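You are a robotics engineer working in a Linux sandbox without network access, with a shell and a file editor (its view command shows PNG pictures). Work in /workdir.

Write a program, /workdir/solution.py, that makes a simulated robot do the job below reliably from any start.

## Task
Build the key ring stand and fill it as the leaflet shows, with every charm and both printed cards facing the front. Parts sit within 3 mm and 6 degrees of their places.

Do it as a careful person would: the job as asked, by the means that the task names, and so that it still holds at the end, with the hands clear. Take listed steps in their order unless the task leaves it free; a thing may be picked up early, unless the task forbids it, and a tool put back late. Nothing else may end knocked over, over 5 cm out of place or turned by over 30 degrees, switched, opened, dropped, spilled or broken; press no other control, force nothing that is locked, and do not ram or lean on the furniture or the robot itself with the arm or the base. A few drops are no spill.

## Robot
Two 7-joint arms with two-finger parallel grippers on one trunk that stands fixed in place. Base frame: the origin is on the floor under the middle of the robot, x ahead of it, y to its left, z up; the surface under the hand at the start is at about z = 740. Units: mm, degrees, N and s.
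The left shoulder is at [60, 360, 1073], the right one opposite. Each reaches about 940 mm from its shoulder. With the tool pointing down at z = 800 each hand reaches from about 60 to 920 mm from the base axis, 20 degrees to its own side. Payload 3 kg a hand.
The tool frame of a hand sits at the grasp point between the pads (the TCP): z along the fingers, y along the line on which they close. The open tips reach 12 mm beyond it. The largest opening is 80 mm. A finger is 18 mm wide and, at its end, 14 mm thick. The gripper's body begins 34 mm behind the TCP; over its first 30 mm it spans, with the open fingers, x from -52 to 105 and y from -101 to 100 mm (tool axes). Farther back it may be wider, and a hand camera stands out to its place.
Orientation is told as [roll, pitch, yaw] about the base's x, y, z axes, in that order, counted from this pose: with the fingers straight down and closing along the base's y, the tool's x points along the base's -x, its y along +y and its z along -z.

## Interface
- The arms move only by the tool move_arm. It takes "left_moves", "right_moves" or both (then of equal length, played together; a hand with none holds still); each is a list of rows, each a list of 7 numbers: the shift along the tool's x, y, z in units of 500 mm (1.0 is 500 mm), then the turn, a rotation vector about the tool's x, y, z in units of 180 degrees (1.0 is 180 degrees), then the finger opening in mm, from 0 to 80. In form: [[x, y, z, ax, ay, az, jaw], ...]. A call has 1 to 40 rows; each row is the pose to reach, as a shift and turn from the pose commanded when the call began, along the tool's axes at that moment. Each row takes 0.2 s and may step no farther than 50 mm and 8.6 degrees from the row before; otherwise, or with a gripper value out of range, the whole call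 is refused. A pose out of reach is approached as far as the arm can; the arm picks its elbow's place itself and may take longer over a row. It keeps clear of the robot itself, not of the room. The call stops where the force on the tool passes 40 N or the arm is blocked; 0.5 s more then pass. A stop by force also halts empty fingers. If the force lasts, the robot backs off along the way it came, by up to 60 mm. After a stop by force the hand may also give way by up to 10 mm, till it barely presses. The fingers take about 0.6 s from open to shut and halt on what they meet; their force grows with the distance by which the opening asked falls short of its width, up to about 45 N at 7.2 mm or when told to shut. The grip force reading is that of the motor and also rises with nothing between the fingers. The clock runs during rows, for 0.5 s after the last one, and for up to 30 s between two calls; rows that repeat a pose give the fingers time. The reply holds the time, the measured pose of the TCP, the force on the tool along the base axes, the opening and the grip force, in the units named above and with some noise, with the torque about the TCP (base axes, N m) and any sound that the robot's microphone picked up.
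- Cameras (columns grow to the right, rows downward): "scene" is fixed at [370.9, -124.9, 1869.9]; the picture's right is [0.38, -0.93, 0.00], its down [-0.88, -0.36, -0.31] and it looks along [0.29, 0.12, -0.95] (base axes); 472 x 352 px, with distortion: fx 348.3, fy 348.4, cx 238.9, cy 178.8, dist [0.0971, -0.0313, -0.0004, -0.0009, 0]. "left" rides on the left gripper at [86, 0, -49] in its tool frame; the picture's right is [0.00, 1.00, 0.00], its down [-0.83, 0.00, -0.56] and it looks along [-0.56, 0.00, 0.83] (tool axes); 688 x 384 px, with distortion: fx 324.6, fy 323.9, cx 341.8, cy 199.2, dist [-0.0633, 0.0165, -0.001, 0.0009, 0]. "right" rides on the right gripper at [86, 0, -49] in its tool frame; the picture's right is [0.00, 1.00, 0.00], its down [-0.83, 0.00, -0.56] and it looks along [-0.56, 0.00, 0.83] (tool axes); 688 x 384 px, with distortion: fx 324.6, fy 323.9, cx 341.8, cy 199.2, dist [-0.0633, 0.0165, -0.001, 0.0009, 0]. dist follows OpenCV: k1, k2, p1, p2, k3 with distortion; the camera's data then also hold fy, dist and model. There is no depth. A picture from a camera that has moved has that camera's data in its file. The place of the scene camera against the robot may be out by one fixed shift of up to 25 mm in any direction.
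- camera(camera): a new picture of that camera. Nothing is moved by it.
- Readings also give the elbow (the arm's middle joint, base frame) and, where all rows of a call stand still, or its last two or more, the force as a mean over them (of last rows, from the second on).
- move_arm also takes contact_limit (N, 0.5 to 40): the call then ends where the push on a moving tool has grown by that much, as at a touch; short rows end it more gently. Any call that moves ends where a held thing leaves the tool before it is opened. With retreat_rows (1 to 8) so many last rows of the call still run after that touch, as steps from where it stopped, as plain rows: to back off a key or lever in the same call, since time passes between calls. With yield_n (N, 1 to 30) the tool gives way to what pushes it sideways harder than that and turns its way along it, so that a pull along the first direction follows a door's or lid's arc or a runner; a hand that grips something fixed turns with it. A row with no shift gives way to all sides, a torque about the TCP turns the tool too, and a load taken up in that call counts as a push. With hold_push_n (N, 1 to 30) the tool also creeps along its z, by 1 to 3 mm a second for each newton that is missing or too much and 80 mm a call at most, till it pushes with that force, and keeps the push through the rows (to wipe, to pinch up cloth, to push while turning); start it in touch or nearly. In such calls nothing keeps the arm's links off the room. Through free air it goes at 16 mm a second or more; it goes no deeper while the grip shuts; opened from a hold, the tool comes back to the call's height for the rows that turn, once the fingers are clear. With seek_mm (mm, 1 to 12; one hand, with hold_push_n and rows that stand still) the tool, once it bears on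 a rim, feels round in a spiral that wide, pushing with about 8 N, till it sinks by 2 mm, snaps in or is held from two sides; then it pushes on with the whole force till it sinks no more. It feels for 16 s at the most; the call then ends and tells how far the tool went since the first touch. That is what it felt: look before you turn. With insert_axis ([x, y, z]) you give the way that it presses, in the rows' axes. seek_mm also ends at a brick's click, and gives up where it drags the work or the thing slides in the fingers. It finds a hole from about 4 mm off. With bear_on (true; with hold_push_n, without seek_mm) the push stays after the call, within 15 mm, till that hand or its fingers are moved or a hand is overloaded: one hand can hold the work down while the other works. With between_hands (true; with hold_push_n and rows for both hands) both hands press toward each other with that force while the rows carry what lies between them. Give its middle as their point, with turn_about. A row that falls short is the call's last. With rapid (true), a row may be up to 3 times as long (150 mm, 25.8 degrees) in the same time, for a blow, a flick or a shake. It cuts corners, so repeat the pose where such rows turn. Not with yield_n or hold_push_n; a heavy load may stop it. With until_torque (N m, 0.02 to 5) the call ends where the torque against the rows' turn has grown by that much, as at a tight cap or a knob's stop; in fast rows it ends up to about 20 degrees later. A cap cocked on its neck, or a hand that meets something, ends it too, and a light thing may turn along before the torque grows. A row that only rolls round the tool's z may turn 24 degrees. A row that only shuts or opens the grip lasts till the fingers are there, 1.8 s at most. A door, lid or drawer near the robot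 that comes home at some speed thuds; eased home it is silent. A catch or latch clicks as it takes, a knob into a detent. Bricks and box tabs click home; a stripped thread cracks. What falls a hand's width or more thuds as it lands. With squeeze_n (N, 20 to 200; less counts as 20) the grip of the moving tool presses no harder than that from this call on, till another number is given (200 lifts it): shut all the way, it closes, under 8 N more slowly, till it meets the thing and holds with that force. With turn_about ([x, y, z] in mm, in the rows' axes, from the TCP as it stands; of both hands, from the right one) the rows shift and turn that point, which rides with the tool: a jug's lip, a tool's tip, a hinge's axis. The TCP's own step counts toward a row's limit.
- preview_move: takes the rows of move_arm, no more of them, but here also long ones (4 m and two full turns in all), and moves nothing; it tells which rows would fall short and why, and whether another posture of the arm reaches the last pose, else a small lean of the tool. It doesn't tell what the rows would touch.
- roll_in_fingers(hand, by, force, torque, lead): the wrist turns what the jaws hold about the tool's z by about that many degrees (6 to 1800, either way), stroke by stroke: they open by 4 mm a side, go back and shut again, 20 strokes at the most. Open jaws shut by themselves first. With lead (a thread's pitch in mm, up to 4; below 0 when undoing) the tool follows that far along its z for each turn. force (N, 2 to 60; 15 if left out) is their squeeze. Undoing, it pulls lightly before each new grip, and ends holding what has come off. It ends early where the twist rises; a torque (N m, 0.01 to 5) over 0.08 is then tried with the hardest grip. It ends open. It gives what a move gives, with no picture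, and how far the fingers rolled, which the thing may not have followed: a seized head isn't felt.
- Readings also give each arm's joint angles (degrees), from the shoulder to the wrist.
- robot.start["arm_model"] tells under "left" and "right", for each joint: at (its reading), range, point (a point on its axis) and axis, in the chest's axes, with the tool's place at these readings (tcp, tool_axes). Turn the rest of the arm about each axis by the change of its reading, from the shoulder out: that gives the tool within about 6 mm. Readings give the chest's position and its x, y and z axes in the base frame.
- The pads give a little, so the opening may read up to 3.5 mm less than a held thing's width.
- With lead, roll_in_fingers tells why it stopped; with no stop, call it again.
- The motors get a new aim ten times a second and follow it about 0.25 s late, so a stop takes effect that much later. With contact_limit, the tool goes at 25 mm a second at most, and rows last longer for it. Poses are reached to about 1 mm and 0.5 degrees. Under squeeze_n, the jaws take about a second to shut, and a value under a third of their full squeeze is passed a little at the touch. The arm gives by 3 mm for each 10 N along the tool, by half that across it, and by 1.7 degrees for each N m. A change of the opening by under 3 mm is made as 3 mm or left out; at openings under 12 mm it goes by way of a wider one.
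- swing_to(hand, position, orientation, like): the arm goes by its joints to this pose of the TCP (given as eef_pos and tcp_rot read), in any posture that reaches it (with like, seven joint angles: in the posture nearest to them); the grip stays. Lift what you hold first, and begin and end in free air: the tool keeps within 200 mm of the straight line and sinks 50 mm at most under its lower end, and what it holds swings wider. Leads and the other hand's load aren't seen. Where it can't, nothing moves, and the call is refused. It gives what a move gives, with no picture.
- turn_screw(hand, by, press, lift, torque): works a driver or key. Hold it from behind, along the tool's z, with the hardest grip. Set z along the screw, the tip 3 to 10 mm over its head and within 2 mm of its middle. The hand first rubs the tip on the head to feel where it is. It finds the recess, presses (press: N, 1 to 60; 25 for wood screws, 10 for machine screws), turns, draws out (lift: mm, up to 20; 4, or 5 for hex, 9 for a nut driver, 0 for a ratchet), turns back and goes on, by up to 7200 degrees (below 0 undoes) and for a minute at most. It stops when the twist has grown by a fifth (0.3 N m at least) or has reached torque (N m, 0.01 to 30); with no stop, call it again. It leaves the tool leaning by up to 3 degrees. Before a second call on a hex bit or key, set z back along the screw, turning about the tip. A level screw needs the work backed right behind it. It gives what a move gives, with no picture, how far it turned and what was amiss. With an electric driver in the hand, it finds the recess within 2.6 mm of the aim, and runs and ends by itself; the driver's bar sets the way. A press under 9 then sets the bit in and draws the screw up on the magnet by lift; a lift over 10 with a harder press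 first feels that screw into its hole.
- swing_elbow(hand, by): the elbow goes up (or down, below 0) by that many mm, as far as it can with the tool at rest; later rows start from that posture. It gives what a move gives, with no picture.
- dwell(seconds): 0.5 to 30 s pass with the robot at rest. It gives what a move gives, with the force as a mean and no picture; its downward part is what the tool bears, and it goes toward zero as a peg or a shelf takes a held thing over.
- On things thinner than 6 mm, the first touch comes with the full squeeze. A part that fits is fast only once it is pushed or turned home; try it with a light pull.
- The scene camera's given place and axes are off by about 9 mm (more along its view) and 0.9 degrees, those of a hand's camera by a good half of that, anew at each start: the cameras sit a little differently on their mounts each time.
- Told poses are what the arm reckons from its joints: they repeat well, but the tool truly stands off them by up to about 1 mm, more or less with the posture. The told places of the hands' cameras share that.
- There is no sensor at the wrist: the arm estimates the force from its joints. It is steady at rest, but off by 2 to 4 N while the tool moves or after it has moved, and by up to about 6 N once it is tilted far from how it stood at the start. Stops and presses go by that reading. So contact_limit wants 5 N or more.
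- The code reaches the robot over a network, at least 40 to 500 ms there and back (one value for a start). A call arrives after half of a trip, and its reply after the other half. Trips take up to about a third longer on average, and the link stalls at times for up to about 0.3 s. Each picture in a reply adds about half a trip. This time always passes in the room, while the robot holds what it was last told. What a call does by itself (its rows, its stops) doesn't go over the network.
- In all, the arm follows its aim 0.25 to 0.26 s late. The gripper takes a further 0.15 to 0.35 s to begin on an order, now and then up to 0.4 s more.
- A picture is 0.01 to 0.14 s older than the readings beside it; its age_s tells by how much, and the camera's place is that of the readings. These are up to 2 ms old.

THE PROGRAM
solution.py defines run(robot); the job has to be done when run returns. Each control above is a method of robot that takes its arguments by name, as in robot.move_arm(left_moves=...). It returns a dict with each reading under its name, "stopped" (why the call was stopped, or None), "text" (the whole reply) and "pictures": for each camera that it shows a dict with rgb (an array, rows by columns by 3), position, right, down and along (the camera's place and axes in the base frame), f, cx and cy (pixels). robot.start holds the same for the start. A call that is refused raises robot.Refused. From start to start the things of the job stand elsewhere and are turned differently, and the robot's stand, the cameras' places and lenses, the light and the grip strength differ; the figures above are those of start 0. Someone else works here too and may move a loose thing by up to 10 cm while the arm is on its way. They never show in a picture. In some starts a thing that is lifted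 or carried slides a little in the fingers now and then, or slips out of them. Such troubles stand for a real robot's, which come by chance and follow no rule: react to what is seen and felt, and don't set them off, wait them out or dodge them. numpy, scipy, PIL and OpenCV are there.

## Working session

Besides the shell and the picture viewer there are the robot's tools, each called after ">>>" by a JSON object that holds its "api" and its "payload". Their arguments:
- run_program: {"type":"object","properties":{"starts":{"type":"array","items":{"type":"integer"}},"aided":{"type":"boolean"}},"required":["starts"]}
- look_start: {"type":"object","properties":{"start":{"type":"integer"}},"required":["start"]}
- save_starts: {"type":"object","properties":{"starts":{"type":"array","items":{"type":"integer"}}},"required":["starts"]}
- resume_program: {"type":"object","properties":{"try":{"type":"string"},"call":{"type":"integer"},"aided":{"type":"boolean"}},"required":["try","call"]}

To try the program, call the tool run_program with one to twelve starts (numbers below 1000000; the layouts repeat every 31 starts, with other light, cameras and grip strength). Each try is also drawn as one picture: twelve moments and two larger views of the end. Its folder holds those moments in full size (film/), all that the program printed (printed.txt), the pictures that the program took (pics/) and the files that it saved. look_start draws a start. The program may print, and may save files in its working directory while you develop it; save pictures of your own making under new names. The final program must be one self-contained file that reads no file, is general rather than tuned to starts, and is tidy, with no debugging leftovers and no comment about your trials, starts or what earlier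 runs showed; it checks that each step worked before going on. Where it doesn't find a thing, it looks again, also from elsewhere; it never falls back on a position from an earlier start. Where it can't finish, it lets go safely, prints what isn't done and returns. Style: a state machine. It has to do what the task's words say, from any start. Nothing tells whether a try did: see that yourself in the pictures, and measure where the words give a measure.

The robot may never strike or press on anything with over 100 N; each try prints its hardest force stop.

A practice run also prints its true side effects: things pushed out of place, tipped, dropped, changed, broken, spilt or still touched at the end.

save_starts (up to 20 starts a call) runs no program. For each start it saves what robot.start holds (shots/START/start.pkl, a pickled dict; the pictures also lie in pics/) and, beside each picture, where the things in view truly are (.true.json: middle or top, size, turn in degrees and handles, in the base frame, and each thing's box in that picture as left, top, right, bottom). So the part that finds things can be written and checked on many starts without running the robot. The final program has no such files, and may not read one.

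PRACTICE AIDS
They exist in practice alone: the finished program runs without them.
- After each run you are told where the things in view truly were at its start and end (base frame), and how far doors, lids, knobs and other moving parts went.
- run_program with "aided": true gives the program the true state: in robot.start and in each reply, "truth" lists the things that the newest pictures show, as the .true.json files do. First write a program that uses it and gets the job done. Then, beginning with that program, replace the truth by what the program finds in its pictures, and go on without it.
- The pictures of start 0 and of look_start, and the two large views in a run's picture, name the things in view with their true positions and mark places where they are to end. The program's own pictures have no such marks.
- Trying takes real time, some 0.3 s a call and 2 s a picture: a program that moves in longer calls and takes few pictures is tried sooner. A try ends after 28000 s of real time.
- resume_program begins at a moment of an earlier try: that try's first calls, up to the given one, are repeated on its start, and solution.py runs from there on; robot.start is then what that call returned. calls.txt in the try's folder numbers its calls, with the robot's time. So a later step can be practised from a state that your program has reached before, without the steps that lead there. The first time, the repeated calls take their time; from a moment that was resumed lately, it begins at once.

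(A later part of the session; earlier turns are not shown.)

View /workdir/v/a.png

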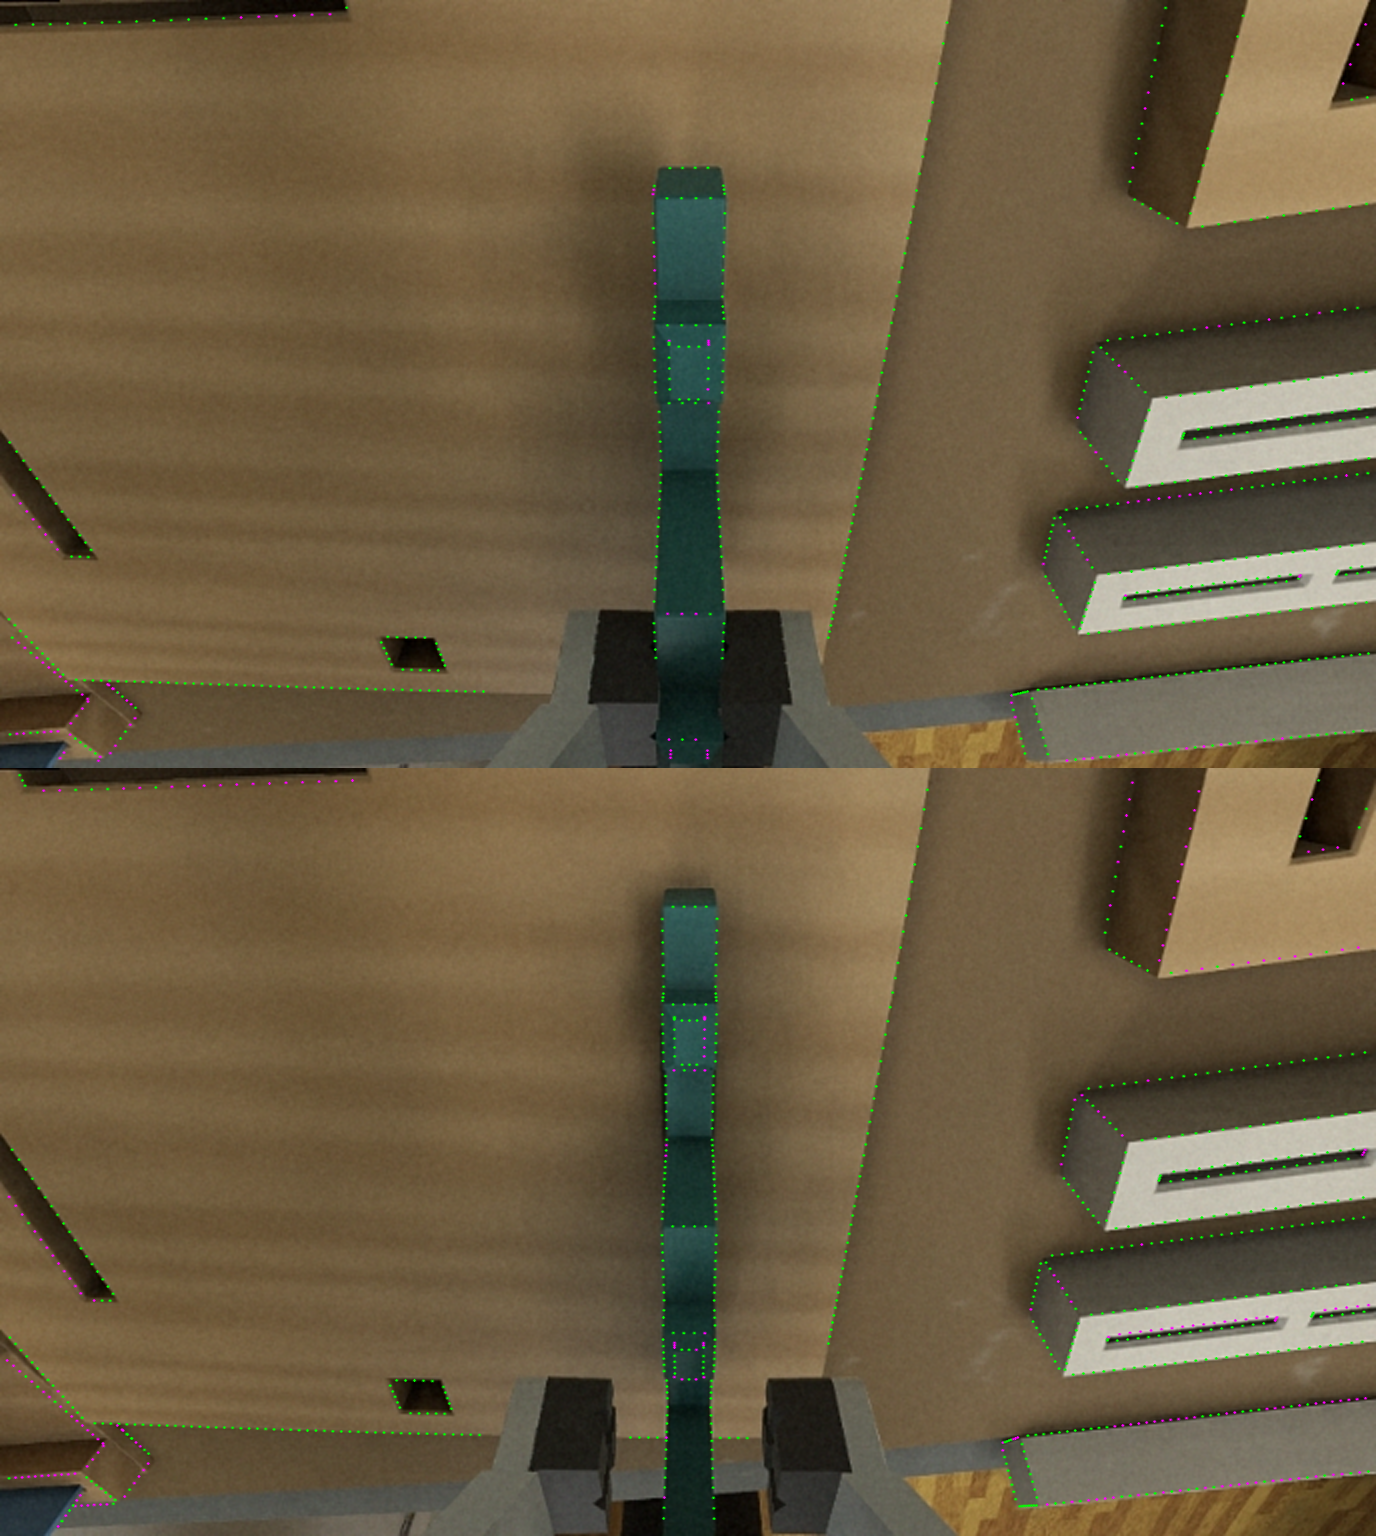

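```bash
cd /workdir && ls && wc -l src/*.py && cat src/a_geometry.py src/b_kit.py
```

```text
calL.npy
calR.npy
dev1.py
dev_tail.py
dev_tail_survey.py
devlib.py
head.py
ik.py
lib.py
mk.py
pics
replay.py
rp.py
runs
shots
solution.py
src
start0
t1.py
t10.py
t2.py
t3.py
t4.py
t5.py
t6.py
t7.py
t8.py
t9.py
v
  146 src/a_geometry.py
   81 src/b_kit.py
  171 src/c_vision.py
  147 src/d_search.py
  113 src/e_arms.py
  224 src/f_plans.py
  346 src/g_job.py
 1228 total
"""Builds the key ring stand and fills it in the order of the leaflet.

The hand cameras are calibrated on the kit, and every part is measured by fitting its edges just
before it is taken and just before it is set in. Units: mm, degrees; poses are 4 x 4 matrices.
"""
import itertools
from dataclasses import dataclass
from enum import Enum

import cv2
import numpy as np
from scipy.ndimage import gaussian_filter1d
from scipy.optimize import linear_sum_assignment
from scipy.spatial.transform import Rotation


# ------------------------------------------------------------------------------------ geometry

def pose(x=0.0, y=0.0, z=0.0, roll=0.0, pitch=0.0, yaw=0.0):
    matrix = np.eye(4)
    matrix[:3, :3] = Rotation.from_euler("xyz", [roll, pitch, yaw], degrees=True).as_matrix()
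    matrix[:3, 3] = x, y, z
    return matrix


def from_vector(vector):
    """The pose made of a shift and a rotation vector."""
    matrix = pose(*vector[:3])
    matrix[:3, :3] = Rotation.from_rotvec(vector[3:], degrees=True).as_matrix()
    return matrix


def to_vector(matrix):
    return np.r_[matrix[:3, 3], Rotation.from_matrix(matrix[:3, :3]).as_rotvec(degrees=True)]


inv = np.linalg.inv
ENDLESS = 1e6
DOWNWARD = np.diag([-1.0, 1.0, -1.0, 1.0])


def tool(x=0.0, y=0.0, z=0.0, roll=0.0, pitch=0.0, yaw=0.0):
    """A pose of the tool, counted from fingers straight down."""
    return pose(x, y, z, roll, pitch, yaw) @ DOWNWARD


def raised(matrix, by):
    return pose(z=by) @ matrix


def apply(matrix, points):
    return points @ matrix[:3, :3].T + matrix[:3, 3]


def heading(matrix):
    return np.degrees(np.arctan2(matrix[1, 0], matrix[0, 0]))


def wrapped(angle):
    return (angle + 180) % 360 - 180


def unit(vectors):
    return vectors / (np.linalg.norm(vectors, axis=-1, keepdims=True) + 1e-12)


def box(x, y, z):
    """Low and high corner of a box; a single number is a half width about zero."""
    return np.array([(-span, span) if np.isscalar(span) else span for span in (x, y, z)], float).T


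class Solids:
    """A set of boxes in the base frame, for tests of sight and of clearance."""

    def __init__(self, placed_boxes):
        frames = np.array([frame for frame, boxes in placed_boxes for _ in boxes]).reshape(-1, 4, 4)
        corners = np.array([b for _, boxes in placed_boxes for b in boxes]).reshape(-1, 2, 3)
        self.axes = frames[:, :3, :3]
        self.half = (corners[:, 1] - corners[:, 0]) / 2
        self.centre = np.einsum("nij,nj->ni", self.axes, corners.mean(1)) + frames[:, :3, 3]

    def hide(self, points, eye):
        """Which of the points cannot be seen from the eye."""
        start = np.einsum("nji,nj->ni", self.axes, eye - self.centre)
        rays = np.einsum("nji,pj->pni", self.axes, points - eye, optimize=True) + 1e-9
        middle, spread = -start / rays, self.half / np.abs(rays)
        enter, leave = (middle - spread).max(2), (middle + spread).min(2)
        return ((enter < leave) & (enter < 1) & (enter > 0)).any(1)

    def clearances(self, other):
        """For each box a lower bound of its distance from the other set; below zero in overlap."""
        offset = other.centre[None] - self.centre[:, None]
        turn = np.abs(np.einsum("aji,bjk->abik", self.axes, other.axes, optimize=True))
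        mine = (np.abs(np.einsum("aji,abj->abi", self.axes, offset)) - self.half[:, None]
                - np.einsum("abik,bk->abi", turn, other.half))
        theirs = (np.abs(np.einsum("bji,abj->abi", other.axes, offset)) - other.half[None]
                  - np.einsum("abik,ai->abk", turn, self.half))
        heights = [(np.abs(solids.axes[:, 2]) * solids.half).sum(1) for solids in (self, other)]
        vertical = np.abs(offset[..., 2]) - np.add.outer(*heights)
        return np.max([mine.max(2), theirs.max(2), vertical], axis=0).min(1, initial=np.inf)


class Shape:
    """A rigid thing made of boxes less holes, with points strung along its sharp edges.

    Holes open upward at z = 0, some by way of a wider mouth. Lumps take up room and block the view.
    Neither mouths nor lumps have edges worth measuring.
    """

    def __init__(self, boxes, holes=(), mouths=(), lumps=(), spacing=3.0):
        self.boxes, self.hollows, self.bulk = list(boxes), [*holes, *mouths], [*boxes, *lumps]
        strands = [self._strand(corners, axis, ends, spacing, is_hole)
                   for group, is_hole in ((boxes, False), (holes, True))
                   for corners in group for axis in range(3)
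                   for ends in itertools.product((0, 1), repeat=2)]
        self.points, self.along, self.normals, self.widths = map(np.concatenate, zip(*strands))
        self.strand = np.repeat(np.arange(len(strands)), [len(strand[0]) for strand in strands])
        self.lookouts = self.points + 0.1 * self.normals.sum(1)
        self.lookouts[self.widths[:, 0] == ENDLESS, 2] = 0.1

    def contains(self, points):
        def within(group):
            return sum((((points > low) & (points < high)).all(-1) for low, high in group), False)
        return (within(self.boxes) > 0) & (within(self.hollows) == 0)

    def _strand(self, corners, axis, ends, spacing, is_hole):
        """Points of one box edge, its direction, and the normals and widths of its two faces."""
        across = [k for k in range(3) if k != axis]
        low, high = corners[:, axis]
        count = max(3, int((high - low) / spacing))
        points = np.zeros((count, 3))
        points[:, axis] = low + (np.arange(count) + 1) / (count + 1) * (high - low)
        points[:, across] = corners[ends, across]
        sides = np.array(list(itertools.product((-1, 1), repeat=2)))[:, :, None] * np.eye(3)[across]
        filled = self.contains(points[:, None] + 0.05 * sides.sum(1))
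        sharp = filled.sum(1) == 1
        points, inward = points[sharp], sides[filled[sharp].argmax(1)]
        widths = np.full((len(points), 2), ENDLESS)
        if not is_hole:
            steps = np.arange(0.25, 40, 0.5)[:, None]
            for face in (0, 1):
                line = (points + 0.05 * inward[:, face])[:, None] + steps * inward[:, None, 1 - face]
                widths[:, face] = 0.5 * np.cumprod(self.contains(line), axis=1).sum(1)
        return points, np.tile(np.eye(3)[axis], (len(points), 1)), -inward, widths


# ------------------------------------------------------------------------------------- the kit
# The frame of the stand lies in the middle of the base's top, x to the back and y to the left.
# A part has its origin where it meets the rim of its seat; a rail has it on its top.

BOARD_Z = 749.0
DECK_Z = BOARD_Z + 20          # top of the base, of the parts holder and of the card rack
SEAT_DEPTH = 12.0              # of every slot and hole
STEPS = ((-48.0, 14.0), (0.0, 42.0), (48.0, 70.0))     # x and height, from the front
COLUMNS = {"yellow": 85.5, "blue": 28.5, "red": -28.5, "white": -85.5}
CARD_COLOURS = {"yellow": (0.50, 0.41, 0.09), "blue": (0.21, 0.33, 0.46),
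                "red": (0.66, 0.18, 0.16), "white": (0.36, 0.34, 0.30)}
RACK_ROWS = (-112.5, -37.5, 37.5, 112.5)
RACK_COLUMNS = (-96.0, -32.0, 32.0, 96.0)


def slot(x, y, across, along, heights=(-SEAT_DEPTH, 0)):
    return box((x - across / 2, x + across / 2), (y - along / 2, y + along / 2), heights)


def printed_card(width, height):
    """Only the printed face, which looks along -x, stands out from the wood around it."""
    size = width / 2, (-SEAT_DEPTH, height - SEAT_DEPTH)
    return Shape([box((-1, -0.8), *size)], lumps=[box((-0.8, 1), *size)])


BASE = Shape([box(102, 125, (-20, 0))],
             [slot(0, 85, 81, 10), slot(0, -85, 81, 10), slot(82, 0, 17, 17), slot(-88, 0, 3.2, 61.5)])
SIDE = Shape([box(40, 4.5, (-SEAT_DEPTH, 0))]
             + [box((max(x - 24, -68), min(x + 24, 68)), 4.5, (0, top)) for x, top in STEPS]
             + [box((x - 6, x + 6), 4.5, (top, top + 7)) for x, top in STEPS]
             + [box((x - 4, x + 4), 2.5, (top + 7, top + 9)) for x, top in STEPS], spacing=2.0)
POST = Shape([box(8, 8, (-SEAT_DEPTH, 158)), box(8, 68, (158, 176))])
RAIL = Shape([box(13, 120, (-24, 0))], [slot(0, y, 2.8, 47, (-SEAT_DEPTH, -1.5)) for y in COLUMNS.values()],
             [slot(0, y, 5.2, 50, (-1.5, 0)) for y in COLUMNS.values()])
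SIGN = printed_card(130, 56)
PRICE_CARD = printed_card(60, 38)
KEY_RING = Shape([box(1, 23, (-SEAT_DEPTH, 54))], spacing=2.0,
                 lumps=[box((-10, -1), 11, (4, 26)), box((-4, -1), 9, (26, 41))])
HOLDER = Shape([box(60, 115, (-20, 0))], [slot(0, 90, 81, 10), slot(0, 20, 81, 10), slot(0, -60, 17, 17)])
RACK = Shape([box((x - 11, x + 11), 128, (-20, 0)) for x in RACK_ROWS] + [box(112.5, 128, (-20, -12))])


class Part:
    """A thing that lies loose (no carrier), sits in another thing, or is held by an arm."""

    def __init__(self, name, shape, local, carrier=None, lean=0.0):
        self.name, self.shape = name, shape
        self.put(local, carrier, lean)

    def put(self, local, carrier, lean=0.0):
        """lean is how far the part tips forward in its slot until the fingers right it."""
        self.local, self.carrier, self.lean = local @ pose(pitch=-lean), carrier, lean

    @property
    def upright(self):
        return self.pose @ pose(pitch=self.lean)

    @property
    def pose(self):
        return self.local if self.carrier is None else self.carrier.pose @ self.local

    def rides_on(self, other):
        carrier = self.carrier
        return self is other or carrier is other or (isinstance(carrier, Part) and carrier.rides_on(other))

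    @property
    def root(self):
        return self.carrier.root if isinstance(self.carrier, Part) else self


def hand_boxes(gap):
    """The room that a hand takes up, in its tool frame."""
    half = gap / 2
    fingers = [box(width, sorted((side * half, side * (half + thickness))), height)
               for side in (-1, 1)
               for width, thickness, height in ((9, 14, (-7, 12)), (10.5, 20, (-19, -7)), (10.5, 24, (-34, -19)))]
    return [*fingers, box(19, 101, (-107, -34)), box((-52, -30), 17, (-80, -44)),
            box((76, 106), 14, (-80, -49)), box((19, 91), 9, (-100, -62)),
            box(44, 44, (-260, -108)), box(26, (-90, 101), (-150, -107))]
```

```bash
cd /workdir && cat src/c_vision.py src/d_search.py
```

```text
# -------------------------------------------------------------------------------------- vision

def told_pose(data):
    """The pose of a camera as the robot tells it."""
    matrix = pose(*data["position"])
    axes = np.array([data["right"], data["down"], data["along"]], float).T
    matrix[:3, :3] = Rotation.from_matrix(axes).as_matrix()
    return matrix


class Picture:
    """A picture of a hand camera, placed by the arm's own readings and the camera's fitted mount."""

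    def __init__(self, data, arm):
        self.arm, self.gap, self.hand = arm, arm.gap, arm.pose
        self.rgb = data["rgb"].astype(np.float32)
        self.focal = np.array([data["f"], data.get("fy", data["f"])])
        self.centre = np.array([data["cx"], data["cy"]])
        self.distortion = data.get("dist", np.zeros(5))
        smooth = cv2.GaussianBlur(self.rgb, (0, 0), 0.6)
        self.slopes = [cv2.Sobel(smooth, cv2.CV_32F, *order, scale=1 / 8) for order in ((1, 0), (0, 1))]

    @property
    def camera(self):
        return self.hand @ self.arm.mount

    def project(self, points):
        """Pixel places of points, and whether they lie in the picture."""
        local = apply(inv(self.camera), points)
        depth = np.maximum(local[..., 2], 1.0)
        x, y = np.clip(local[..., 0] / depth, -3, 3), np.clip(local[..., 1] / depth, -3, 3)
        k1, k2, p1, p2, k3 = self.distortion
        r = x * x + y * y
        radial = 1 + r * (k1 + r * (k2 + r * k3))
        bent = np.stack([x * radial + 2 * p1 * x * y + p2 * (r + 2 * x * x),
                         y * radial + 2 * p2 * x * y + p1 * (r + 2 * y * y)], -1)
        pixels = bent * self.focal + self.centre
        size = np.array(self.rgb.shape[1::-1])
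        return pixels, (local[..., 2] > 10) & ((pixels > 3) & (pixels < size - 4)).all(-1) & (r < 2)

    def fingers(self):
        return self.hand, [corners + [[-1.5], [1.5]] for corners in hand_boxes(self.gap)[:6]]

    def occluders(self, parts):
        return Solids([self.fingers()] + [(part.pose, part.shape.bulk) for part in parts])


def sample(image, pixels, method=cv2.INTER_LINEAR):
    pixels = pixels.astype(np.float32)
    return cv2.remap(image, pixels[..., 0], pixels[..., 1], method, borderMode=cv2.BORDER_REPLICATE)


class Edges:
    """The edge points of one part that a picture should show, and how they move in it."""

    def __init__(self, picture, part, occluders):
        self.picture, self.part = picture, part
        shape, frame, eye = part.shape, part.pose, picture.camera[:3, 3]
        sight = apply(inv(frame), eye) - shape.points
        scale = picture.focal[0] / np.linalg.norm(sight, axis=1)
        facing = np.einsum("nfk,nk->nf", shape.normals, unit(sight))
        wide_faces = (facing * shape.widths * scale[:, None] > 2.5).all(1)
        outline = (facing > 0).sum(1) == 1
        sideways = np.abs((unit(sight) * shape.along).sum(1)) < 0.96
        points = apply(frame, shape.points)
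        keep = np.flatnonzero((outline | wide_faces) & sideways & picture.project(points)[1])
        keep = keep[~occluders.hide(apply(frame, shape.lookouts[keep]), eye)]
        self.points, self.strand = points[keep], shape.strand[keep]
        self.trust = 2 / (1 + np.bincount(self.strand, minlength=1)[self.strand] / 8)   # one edge's points err alike
        self.pixels = picture.project(self.points)[0]
        motion = np.stack([picture.project(self.points + 0.01 * axis)[0] - self.pixels for axis in np.eye(3)], -1)
        self.tangent = unit(np.einsum("nik,nk->ni", motion, shape.along[keep] @ frame[:3, :3].T))
        self.normal = self.tangent[:, ::-1] * [1, -1]
        self.gradient = np.einsum("ni,nik->nk", self.normal, motion) / 0.01

    def jacobian(self, frame):
        """Pixels across the edge for each mm and degree of motion in the given frame."""
        turning = np.radians(np.cross(self.points - frame[:3, 3], self.gradient))
        return np.c_[self.gradient @ frame[:3, :3], turning @ frame[:3, :3]]

    def strength(self, offsets):
        """How strong a like-directed edge is at these offsets across each point, from 0 to 1."""
        if not len(self.points):
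            return np.zeros((0, len(offsets)))
        pixels = self.pixels[:, None] + offsets[:, None] * self.normal[:, None]
        du, dv = (sample(slope, pixels, cv2.INTER_CUBIC) for slope in self.picture.slopes)
        across, along = (np.linalg.norm(du * way[:, None, :1] + dv * way[:, None, 1:], axis=2)
                         for way in (self.normal, self.tangent))
        contrast = np.maximum(np.sqrt(np.maximum(across ** 2 - 2 * along ** 2, 0)) - 1.0, 0)
        return contrast / (contrast + 8.0)


def nearest_peaks(strength, offsets, expected, window):
    """For each point the offset and strength of the best edge near the expected offset."""
    before, here, after = strength[:, :-2], strength[:, 1:-1], strength[:, 2:]
    merit = np.where((here > before) & (here >= after), here, 0)
    merit = merit * np.exp(-0.5 * ((offsets[1:-1] - expected[:, None]) / window) ** 2)
    rows, best = np.arange(len(strength)), merit.argmax(1)
    a, b, c = before[rows, best], here[rows, best], after[rows, best]
    between = np.clip(0.5 * (a - c) / np.minimum(a - 2 * b + c, -1e-9), -0.5, 0.5)
    found = merit[rows, best] > 0.02
    return offsets[1 + best] + between * (offsets[1] - offsets[0]), np.where(found, b, 0)


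def best_step(jacobian, strength, offsets):
    """Searches the whole range of doubt (one unit per unknown) for the step that meets most edges."""
    random = np.random.default_rng(0)
    rows = random.permutation(len(jacobian))[:700]
    jacobian, strength = jacobian[rows], strength[rows]
    mean, spread = np.zeros(jacobian.shape[1]), np.eye(jacobian.shape[1])
    for blur in (4, 3, 3, 2, 2, 1, 1):
        steps = random.multivariate_normal(mean, spread, 1200)
        columns = np.rint((steps @ jacobian.T - offsets[0]) / (offsets[1] - offsets[0])).astype(int)
        met = gaussian_filter1d(strength, blur, axis=1)[np.arange(len(rows)), columns.clip(0, len(offsets) - 1)]
        elite = steps[np.argsort(0.2 * (steps ** 2).sum(1) - met.sum(1))[:30]]
        mean, spread = elite.mean(0), 2 * np.cov(elite.T) + 1e-4 * np.eye(len(mean))
    return elite[0]


def fit(pictures, parts, doubts, camera_doubt=None, search=True):
    """Moves parts, each with all that rides on it, until their edges lie on those of the pictures.

    doubts maps each free part to the likely error of its pose along and about its own axes. With
    camera_doubt the mount of the pictures' camera is fitted along with them.
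    """
    arm, free = pictures[0].arm, list(doubts)
    priors = [part.local for part in free] + [arm.mount]
    scale = np.concatenate([*doubts.values(), np.zeros(6) if camera_doubt is None else camera_doubt])
    total = np.zeros(len(scale))
    for searching in ([True] if search else []) + [False, False]:
        found, blocks = [], []
        for picture in pictures:
            occluders = picture.occluders(parts)
            for part in parts:
                if any(part.rides_on(mover) for mover in free):
                    edges = Edges(picture, part, occluders)
                    found.append(edges)
                    blocks.append(np.hstack([edges.jacobian(mover.pose) * part.rides_on(mover) for mover in free]
                                            + [-edges.jacobian(picture.camera)]))
        jacobian = np.vstack(blocks) * scale
        if len(jacobian) < 6:
            return
        reach = np.clip(3 * np.percentile(np.linalg.norm(jacobian, axis=1), 90), 6, 45) if searching else 6
        offsets = np.arange(-reach, reach, 0.5)
        strength = np.vstack([edges.strength(offsets) for edges in found])
        trust = np.concatenate([edges.trust for edges in found])
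        step = best_step(jacobian, strength, offsets) if searching else np.zeros(len(scale))
        for window in (2.0, 1.5, 1.0, 1.0):
            measured, weight = nearest_peaks(strength, offsets, jacobian @ step, window)
            weight = trust * weight / (1 + (2 * (measured - jacobian @ step) / window) ** 2)
            normal = jacobian.T @ (jacobian * weight[:, None]) + np.eye(len(scale))
            step = np.linalg.solve(normal, jacobian.T @ (weight * measured) - total)
        total += step
        *locals_, arm.mount = (prior @ from_vector(change)
                               for prior, change in zip(priors, (total * scale).reshape(-1, 6)))
        for part, local in zip(free, locals_):
            part.local = local


def support(pictures, parts, wanted):
    """The share of the wanted parts' visible edge points that have an edge right on them."""
    offsets, hits = np.arange(-3, 3.1, 0.5), []
    for picture in pictures:
        occluders = picture.occluders(parts)
        for part in wanted:
            strength = Edges(picture, part, occluders).strength(offsets)
            measured, weight = nearest_peaks(strength, offsets, np.zeros(len(strength)), 1.0)
            hits.extend((np.abs(measured) < 1.0) & (weight > 0.15))
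    return float(np.mean(hits)) if len(hits) >= 10 else 0.0


# ------------------------------------------------------------------- finding things on the table

TABLE = np.array([[490.0, -560.0], [900.0, 520.0]])     # where the middle of a thing may lie


def ramp(values, start, end):
    return np.clip((values - start) / (end - start), 0, 1)


def local_contrast(brightness, width, full):
    level = np.log(brightness + 10)
    return np.tanh((level - cv2.GaussianBlur(level, (0, 0), width)) / full)


def light_wood(red, green, blue):
    return local_contrast(red + green, 6, 0.15)


def white(red, green, blue):
    return np.maximum(local_contrast(blue, 30, 0.6), 0) * ramp(blue / red, 0.62, 0.75)


def teal(red, green, blue):
    return ramp(red / green, 0.78, 0.62) * ramp(blue / green, 0.6, 0.75) * ramp(blue / green, 1.3, 1.15)


def card_colour(red, green, blue):
    return np.max([ramp(green / red, 0.55, 0.42), ramp(blue / red, 1.3, 1.55),
                   ramp(blue / green, 0.42, 0.3) * ramp(green / red, 0.7, 0.76)], axis=0)


def grid_probes(weight, xs, ys, zs):
    return np.array([(*point, weight) for point in itertools.product(xs, ys, zs)])


@dataclass
class Pattern:
    """What a thing looks like: a colour measure, and weighted points at which to read it."""
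    measure: callable
    probes: np.ndarray
    height: float
    yaws: np.ndarray
    room: tuple = (15, 15)      # no second find this near to the first, along its x and y


def base_pattern():
    """The top is lighter than its holes and than what lies around it."""
    on_top = np.flatnonzero(BASE.normals[:, :, 2].max(1) > 0)[::4]
    points, outward = BASE.points[on_top], BASE.normals[on_top].sum(1) * [1, 1, 0]
    beside = np.where(BASE.widths[on_top, :1] == ENDLESS, 1.5, 3.0)
    probes = [np.c_[points - 3 * outward, np.ones(len(points))], np.c_[points + beside * outward, -np.ones(len(points))]]
    return Pattern(light_wood, np.vstack(probes), DECK_Z, np.arange(-90, 90, 2.0))


def rail_pattern():
    ys = np.arange(-115, 116, 10.0)
    probes = [grid_probes(1, (-9, 9), ys, [-8]), grid_probes(-0.7, (-25, 25), ys, [-8]),
              grid_probes(-1, (-9, 9), (-136, -128, 128, 136), [-8])]
    return Pattern(white, np.vstack(probes), BOARD_Z + 24, np.arange(-90, 90, 2.0), room=(22, 200))


def holder_pattern():
    xs, ys = np.arange(-64, 65, 8.0), (90, 20)
    probes = [grid_probes(1, xs, ys, [8]), grid_probes(1, xs[xs > -20], ys, [34]), grid_probes(2, xs[xs > 28], ys, [62]),
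              grid_probes(-0.5, xs, (110, 55, 0), [8]), grid_probes(-2, xs[xs < -28], ys, [62])]
    return Pattern(teal, np.vstack(probes), DECK_Z, np.arange(-180, 180, 4.0))


def rack_pattern():
    xs, ys, heights = np.array(RACK_ROWS[:3]) - 2, np.add.outer(RACK_COLUMNS, (-17, 17)).ravel(), (12, 32, 48)
    probes = [grid_probes(1, xs, ys, heights), grid_probes(-1, xs - 20, ys, [32]), grid_probes(-1, xs + 20, ys, [32]),
              grid_probes(-2, xs, (-135, -64, 0, 64, 135), [48])]
    return Pattern(card_colour, np.vstack(probes), DECK_Z, np.arange(-45, 46, 3.0))


PATTERNS = {BASE: base_pattern(), RAIL: rail_pattern(), HOLDER: holder_pattern(), RACK: rack_pattern()}


def plan_view(pictures, images, xs, ys, z):
    """The mean of the images, each drawn onto the level plane at height z."""
    points = np.stack([*np.meshgrid(xs, ys, indexing="ij"), np.full((len(xs), len(ys)), z)], -1)
    total, count = 0.0, 0.5
    for picture, image in zip(pictures, images):
        pixels, inside = picture.project(points)
        tips = picture.project(apply(picture.hand, np.array([[9.0, 0, 13]])))[0][0]
        inside &= pixels[..., 1] < tips[1]
        total, count = total + sample(image, pixels) * inside, count + inside
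    return (total / count).astype(np.float32)


def candidates(pictures, pattern, region, count):
    """The level poses within the region at which the pictures best show the pattern."""
    cell = 2.5
    rim = int(np.linalg.norm(pattern.probes[:, :2], axis=1).max() / cell) + 2
    xs, ys = (np.arange(low - rim * cell, high + rim * cell, cell) for low, high in region.T)
    images = [pattern.measure(*np.moveaxis(cv2.GaussianBlur(p.rgb, (0, 0), 0.8) + 3, 2, 0)) for p in pictures]
    layers = {z: plan_view(pictures, images, xs, ys, pattern.height + z) for z in set(pattern.probes[:, 2])}
    size = len(xs) - 2 * rim, len(ys) - 2 * rim
    best, best_yaw = np.full(size, -np.inf), np.zeros(size)
    for yaw in pattern.yaws:
        score = np.zeros(size, np.float32)
        cells = np.rint(apply(pose(yaw=yaw), pattern.probes[:, :3])[:, :2] / cell).astype(int) + rim
        for (i, j), (z, weight) in zip(cells, pattern.probes[:, 2:]):
            score += float(weight) * layers[z][i:i + size[0], j:j + size[1]]
        best_yaw[score > best] = yaw
        best = np.maximum(best, score)
    places = np.stack([*np.meshgrid(xs[rim:-rim], ys[rim:-rim], indexing="ij"), np.zeros(size)], -1)
    found = []
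    for _ in range(count):
        peak = np.unravel_index(best.argmax(), size)
        found.append(pose(*places[peak][:2], pattern.height, yaw=best_yaw[peak]))
        best[(np.abs(apply(inv(found[-1]), places)[..., :2]) < pattern.room).all(-1)] = -np.inf
    return found


def settle(pictures, parts, part, guess):
    """Fits a loose part from a rough guess, and returns how well the pictures bear it out.

    The search cannot tell a base from one turned round, or a flat rail from one rolled on an edge.
    """
    family = [other for other in parts if other.rides_on(part)]
    doubt = [4, 4, 3, 0.8, 8, 1.5] if part.shape is RAIL else [6, 6, 0.7, 0.15, 0.15, 1.5]
    results = []
    for roll in (0, -20, 20) if part.shape is RAIL else (0,):
        part.local = guess @ pose(z=-12 - abs(roll) / 7, pitch=roll) @ pose(z=12)
        fit(pictures, parts, {part: doubt})
        for turn in (0, 180) if part.shape is BASE else (0,):
            part.local = part.local @ pose(yaw=turn)
            results.append((support(pictures, parts, family), part.local))
    quality, part.local = max(results, key=lambda result: result[0])
    return quality


def face_colour(pictures, parts, part):
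    """The colour of the bare card of a key ring, as shares of red, green and blue."""
    spots = grid_probes(0, (-1.2, 1.2), (-18, -14, 14, 18), np.arange(8, 43, 5.0))[:, :3]
    seen = []
    for picture in pictures:
        eye = picture.camera[:3, 3]
        sight = unit(apply(inv(part.pose), eye) - spots)
        points = apply(part.pose, spots)
        pixels, inside = picture.project(points)
        clear = inside & (sight[:, 0] * np.sign(spots[:, 0]) > 0.15) & ~picture.occluders(parts).hide(points, eye)
        seen.extend(sample(picture.rgb, pixels[None])[0, clear])
    return np.median(seen / (np.sum(seen, axis=1, keepdims=True) + 1), axis=0) if len(seen) >= 8 else None
```

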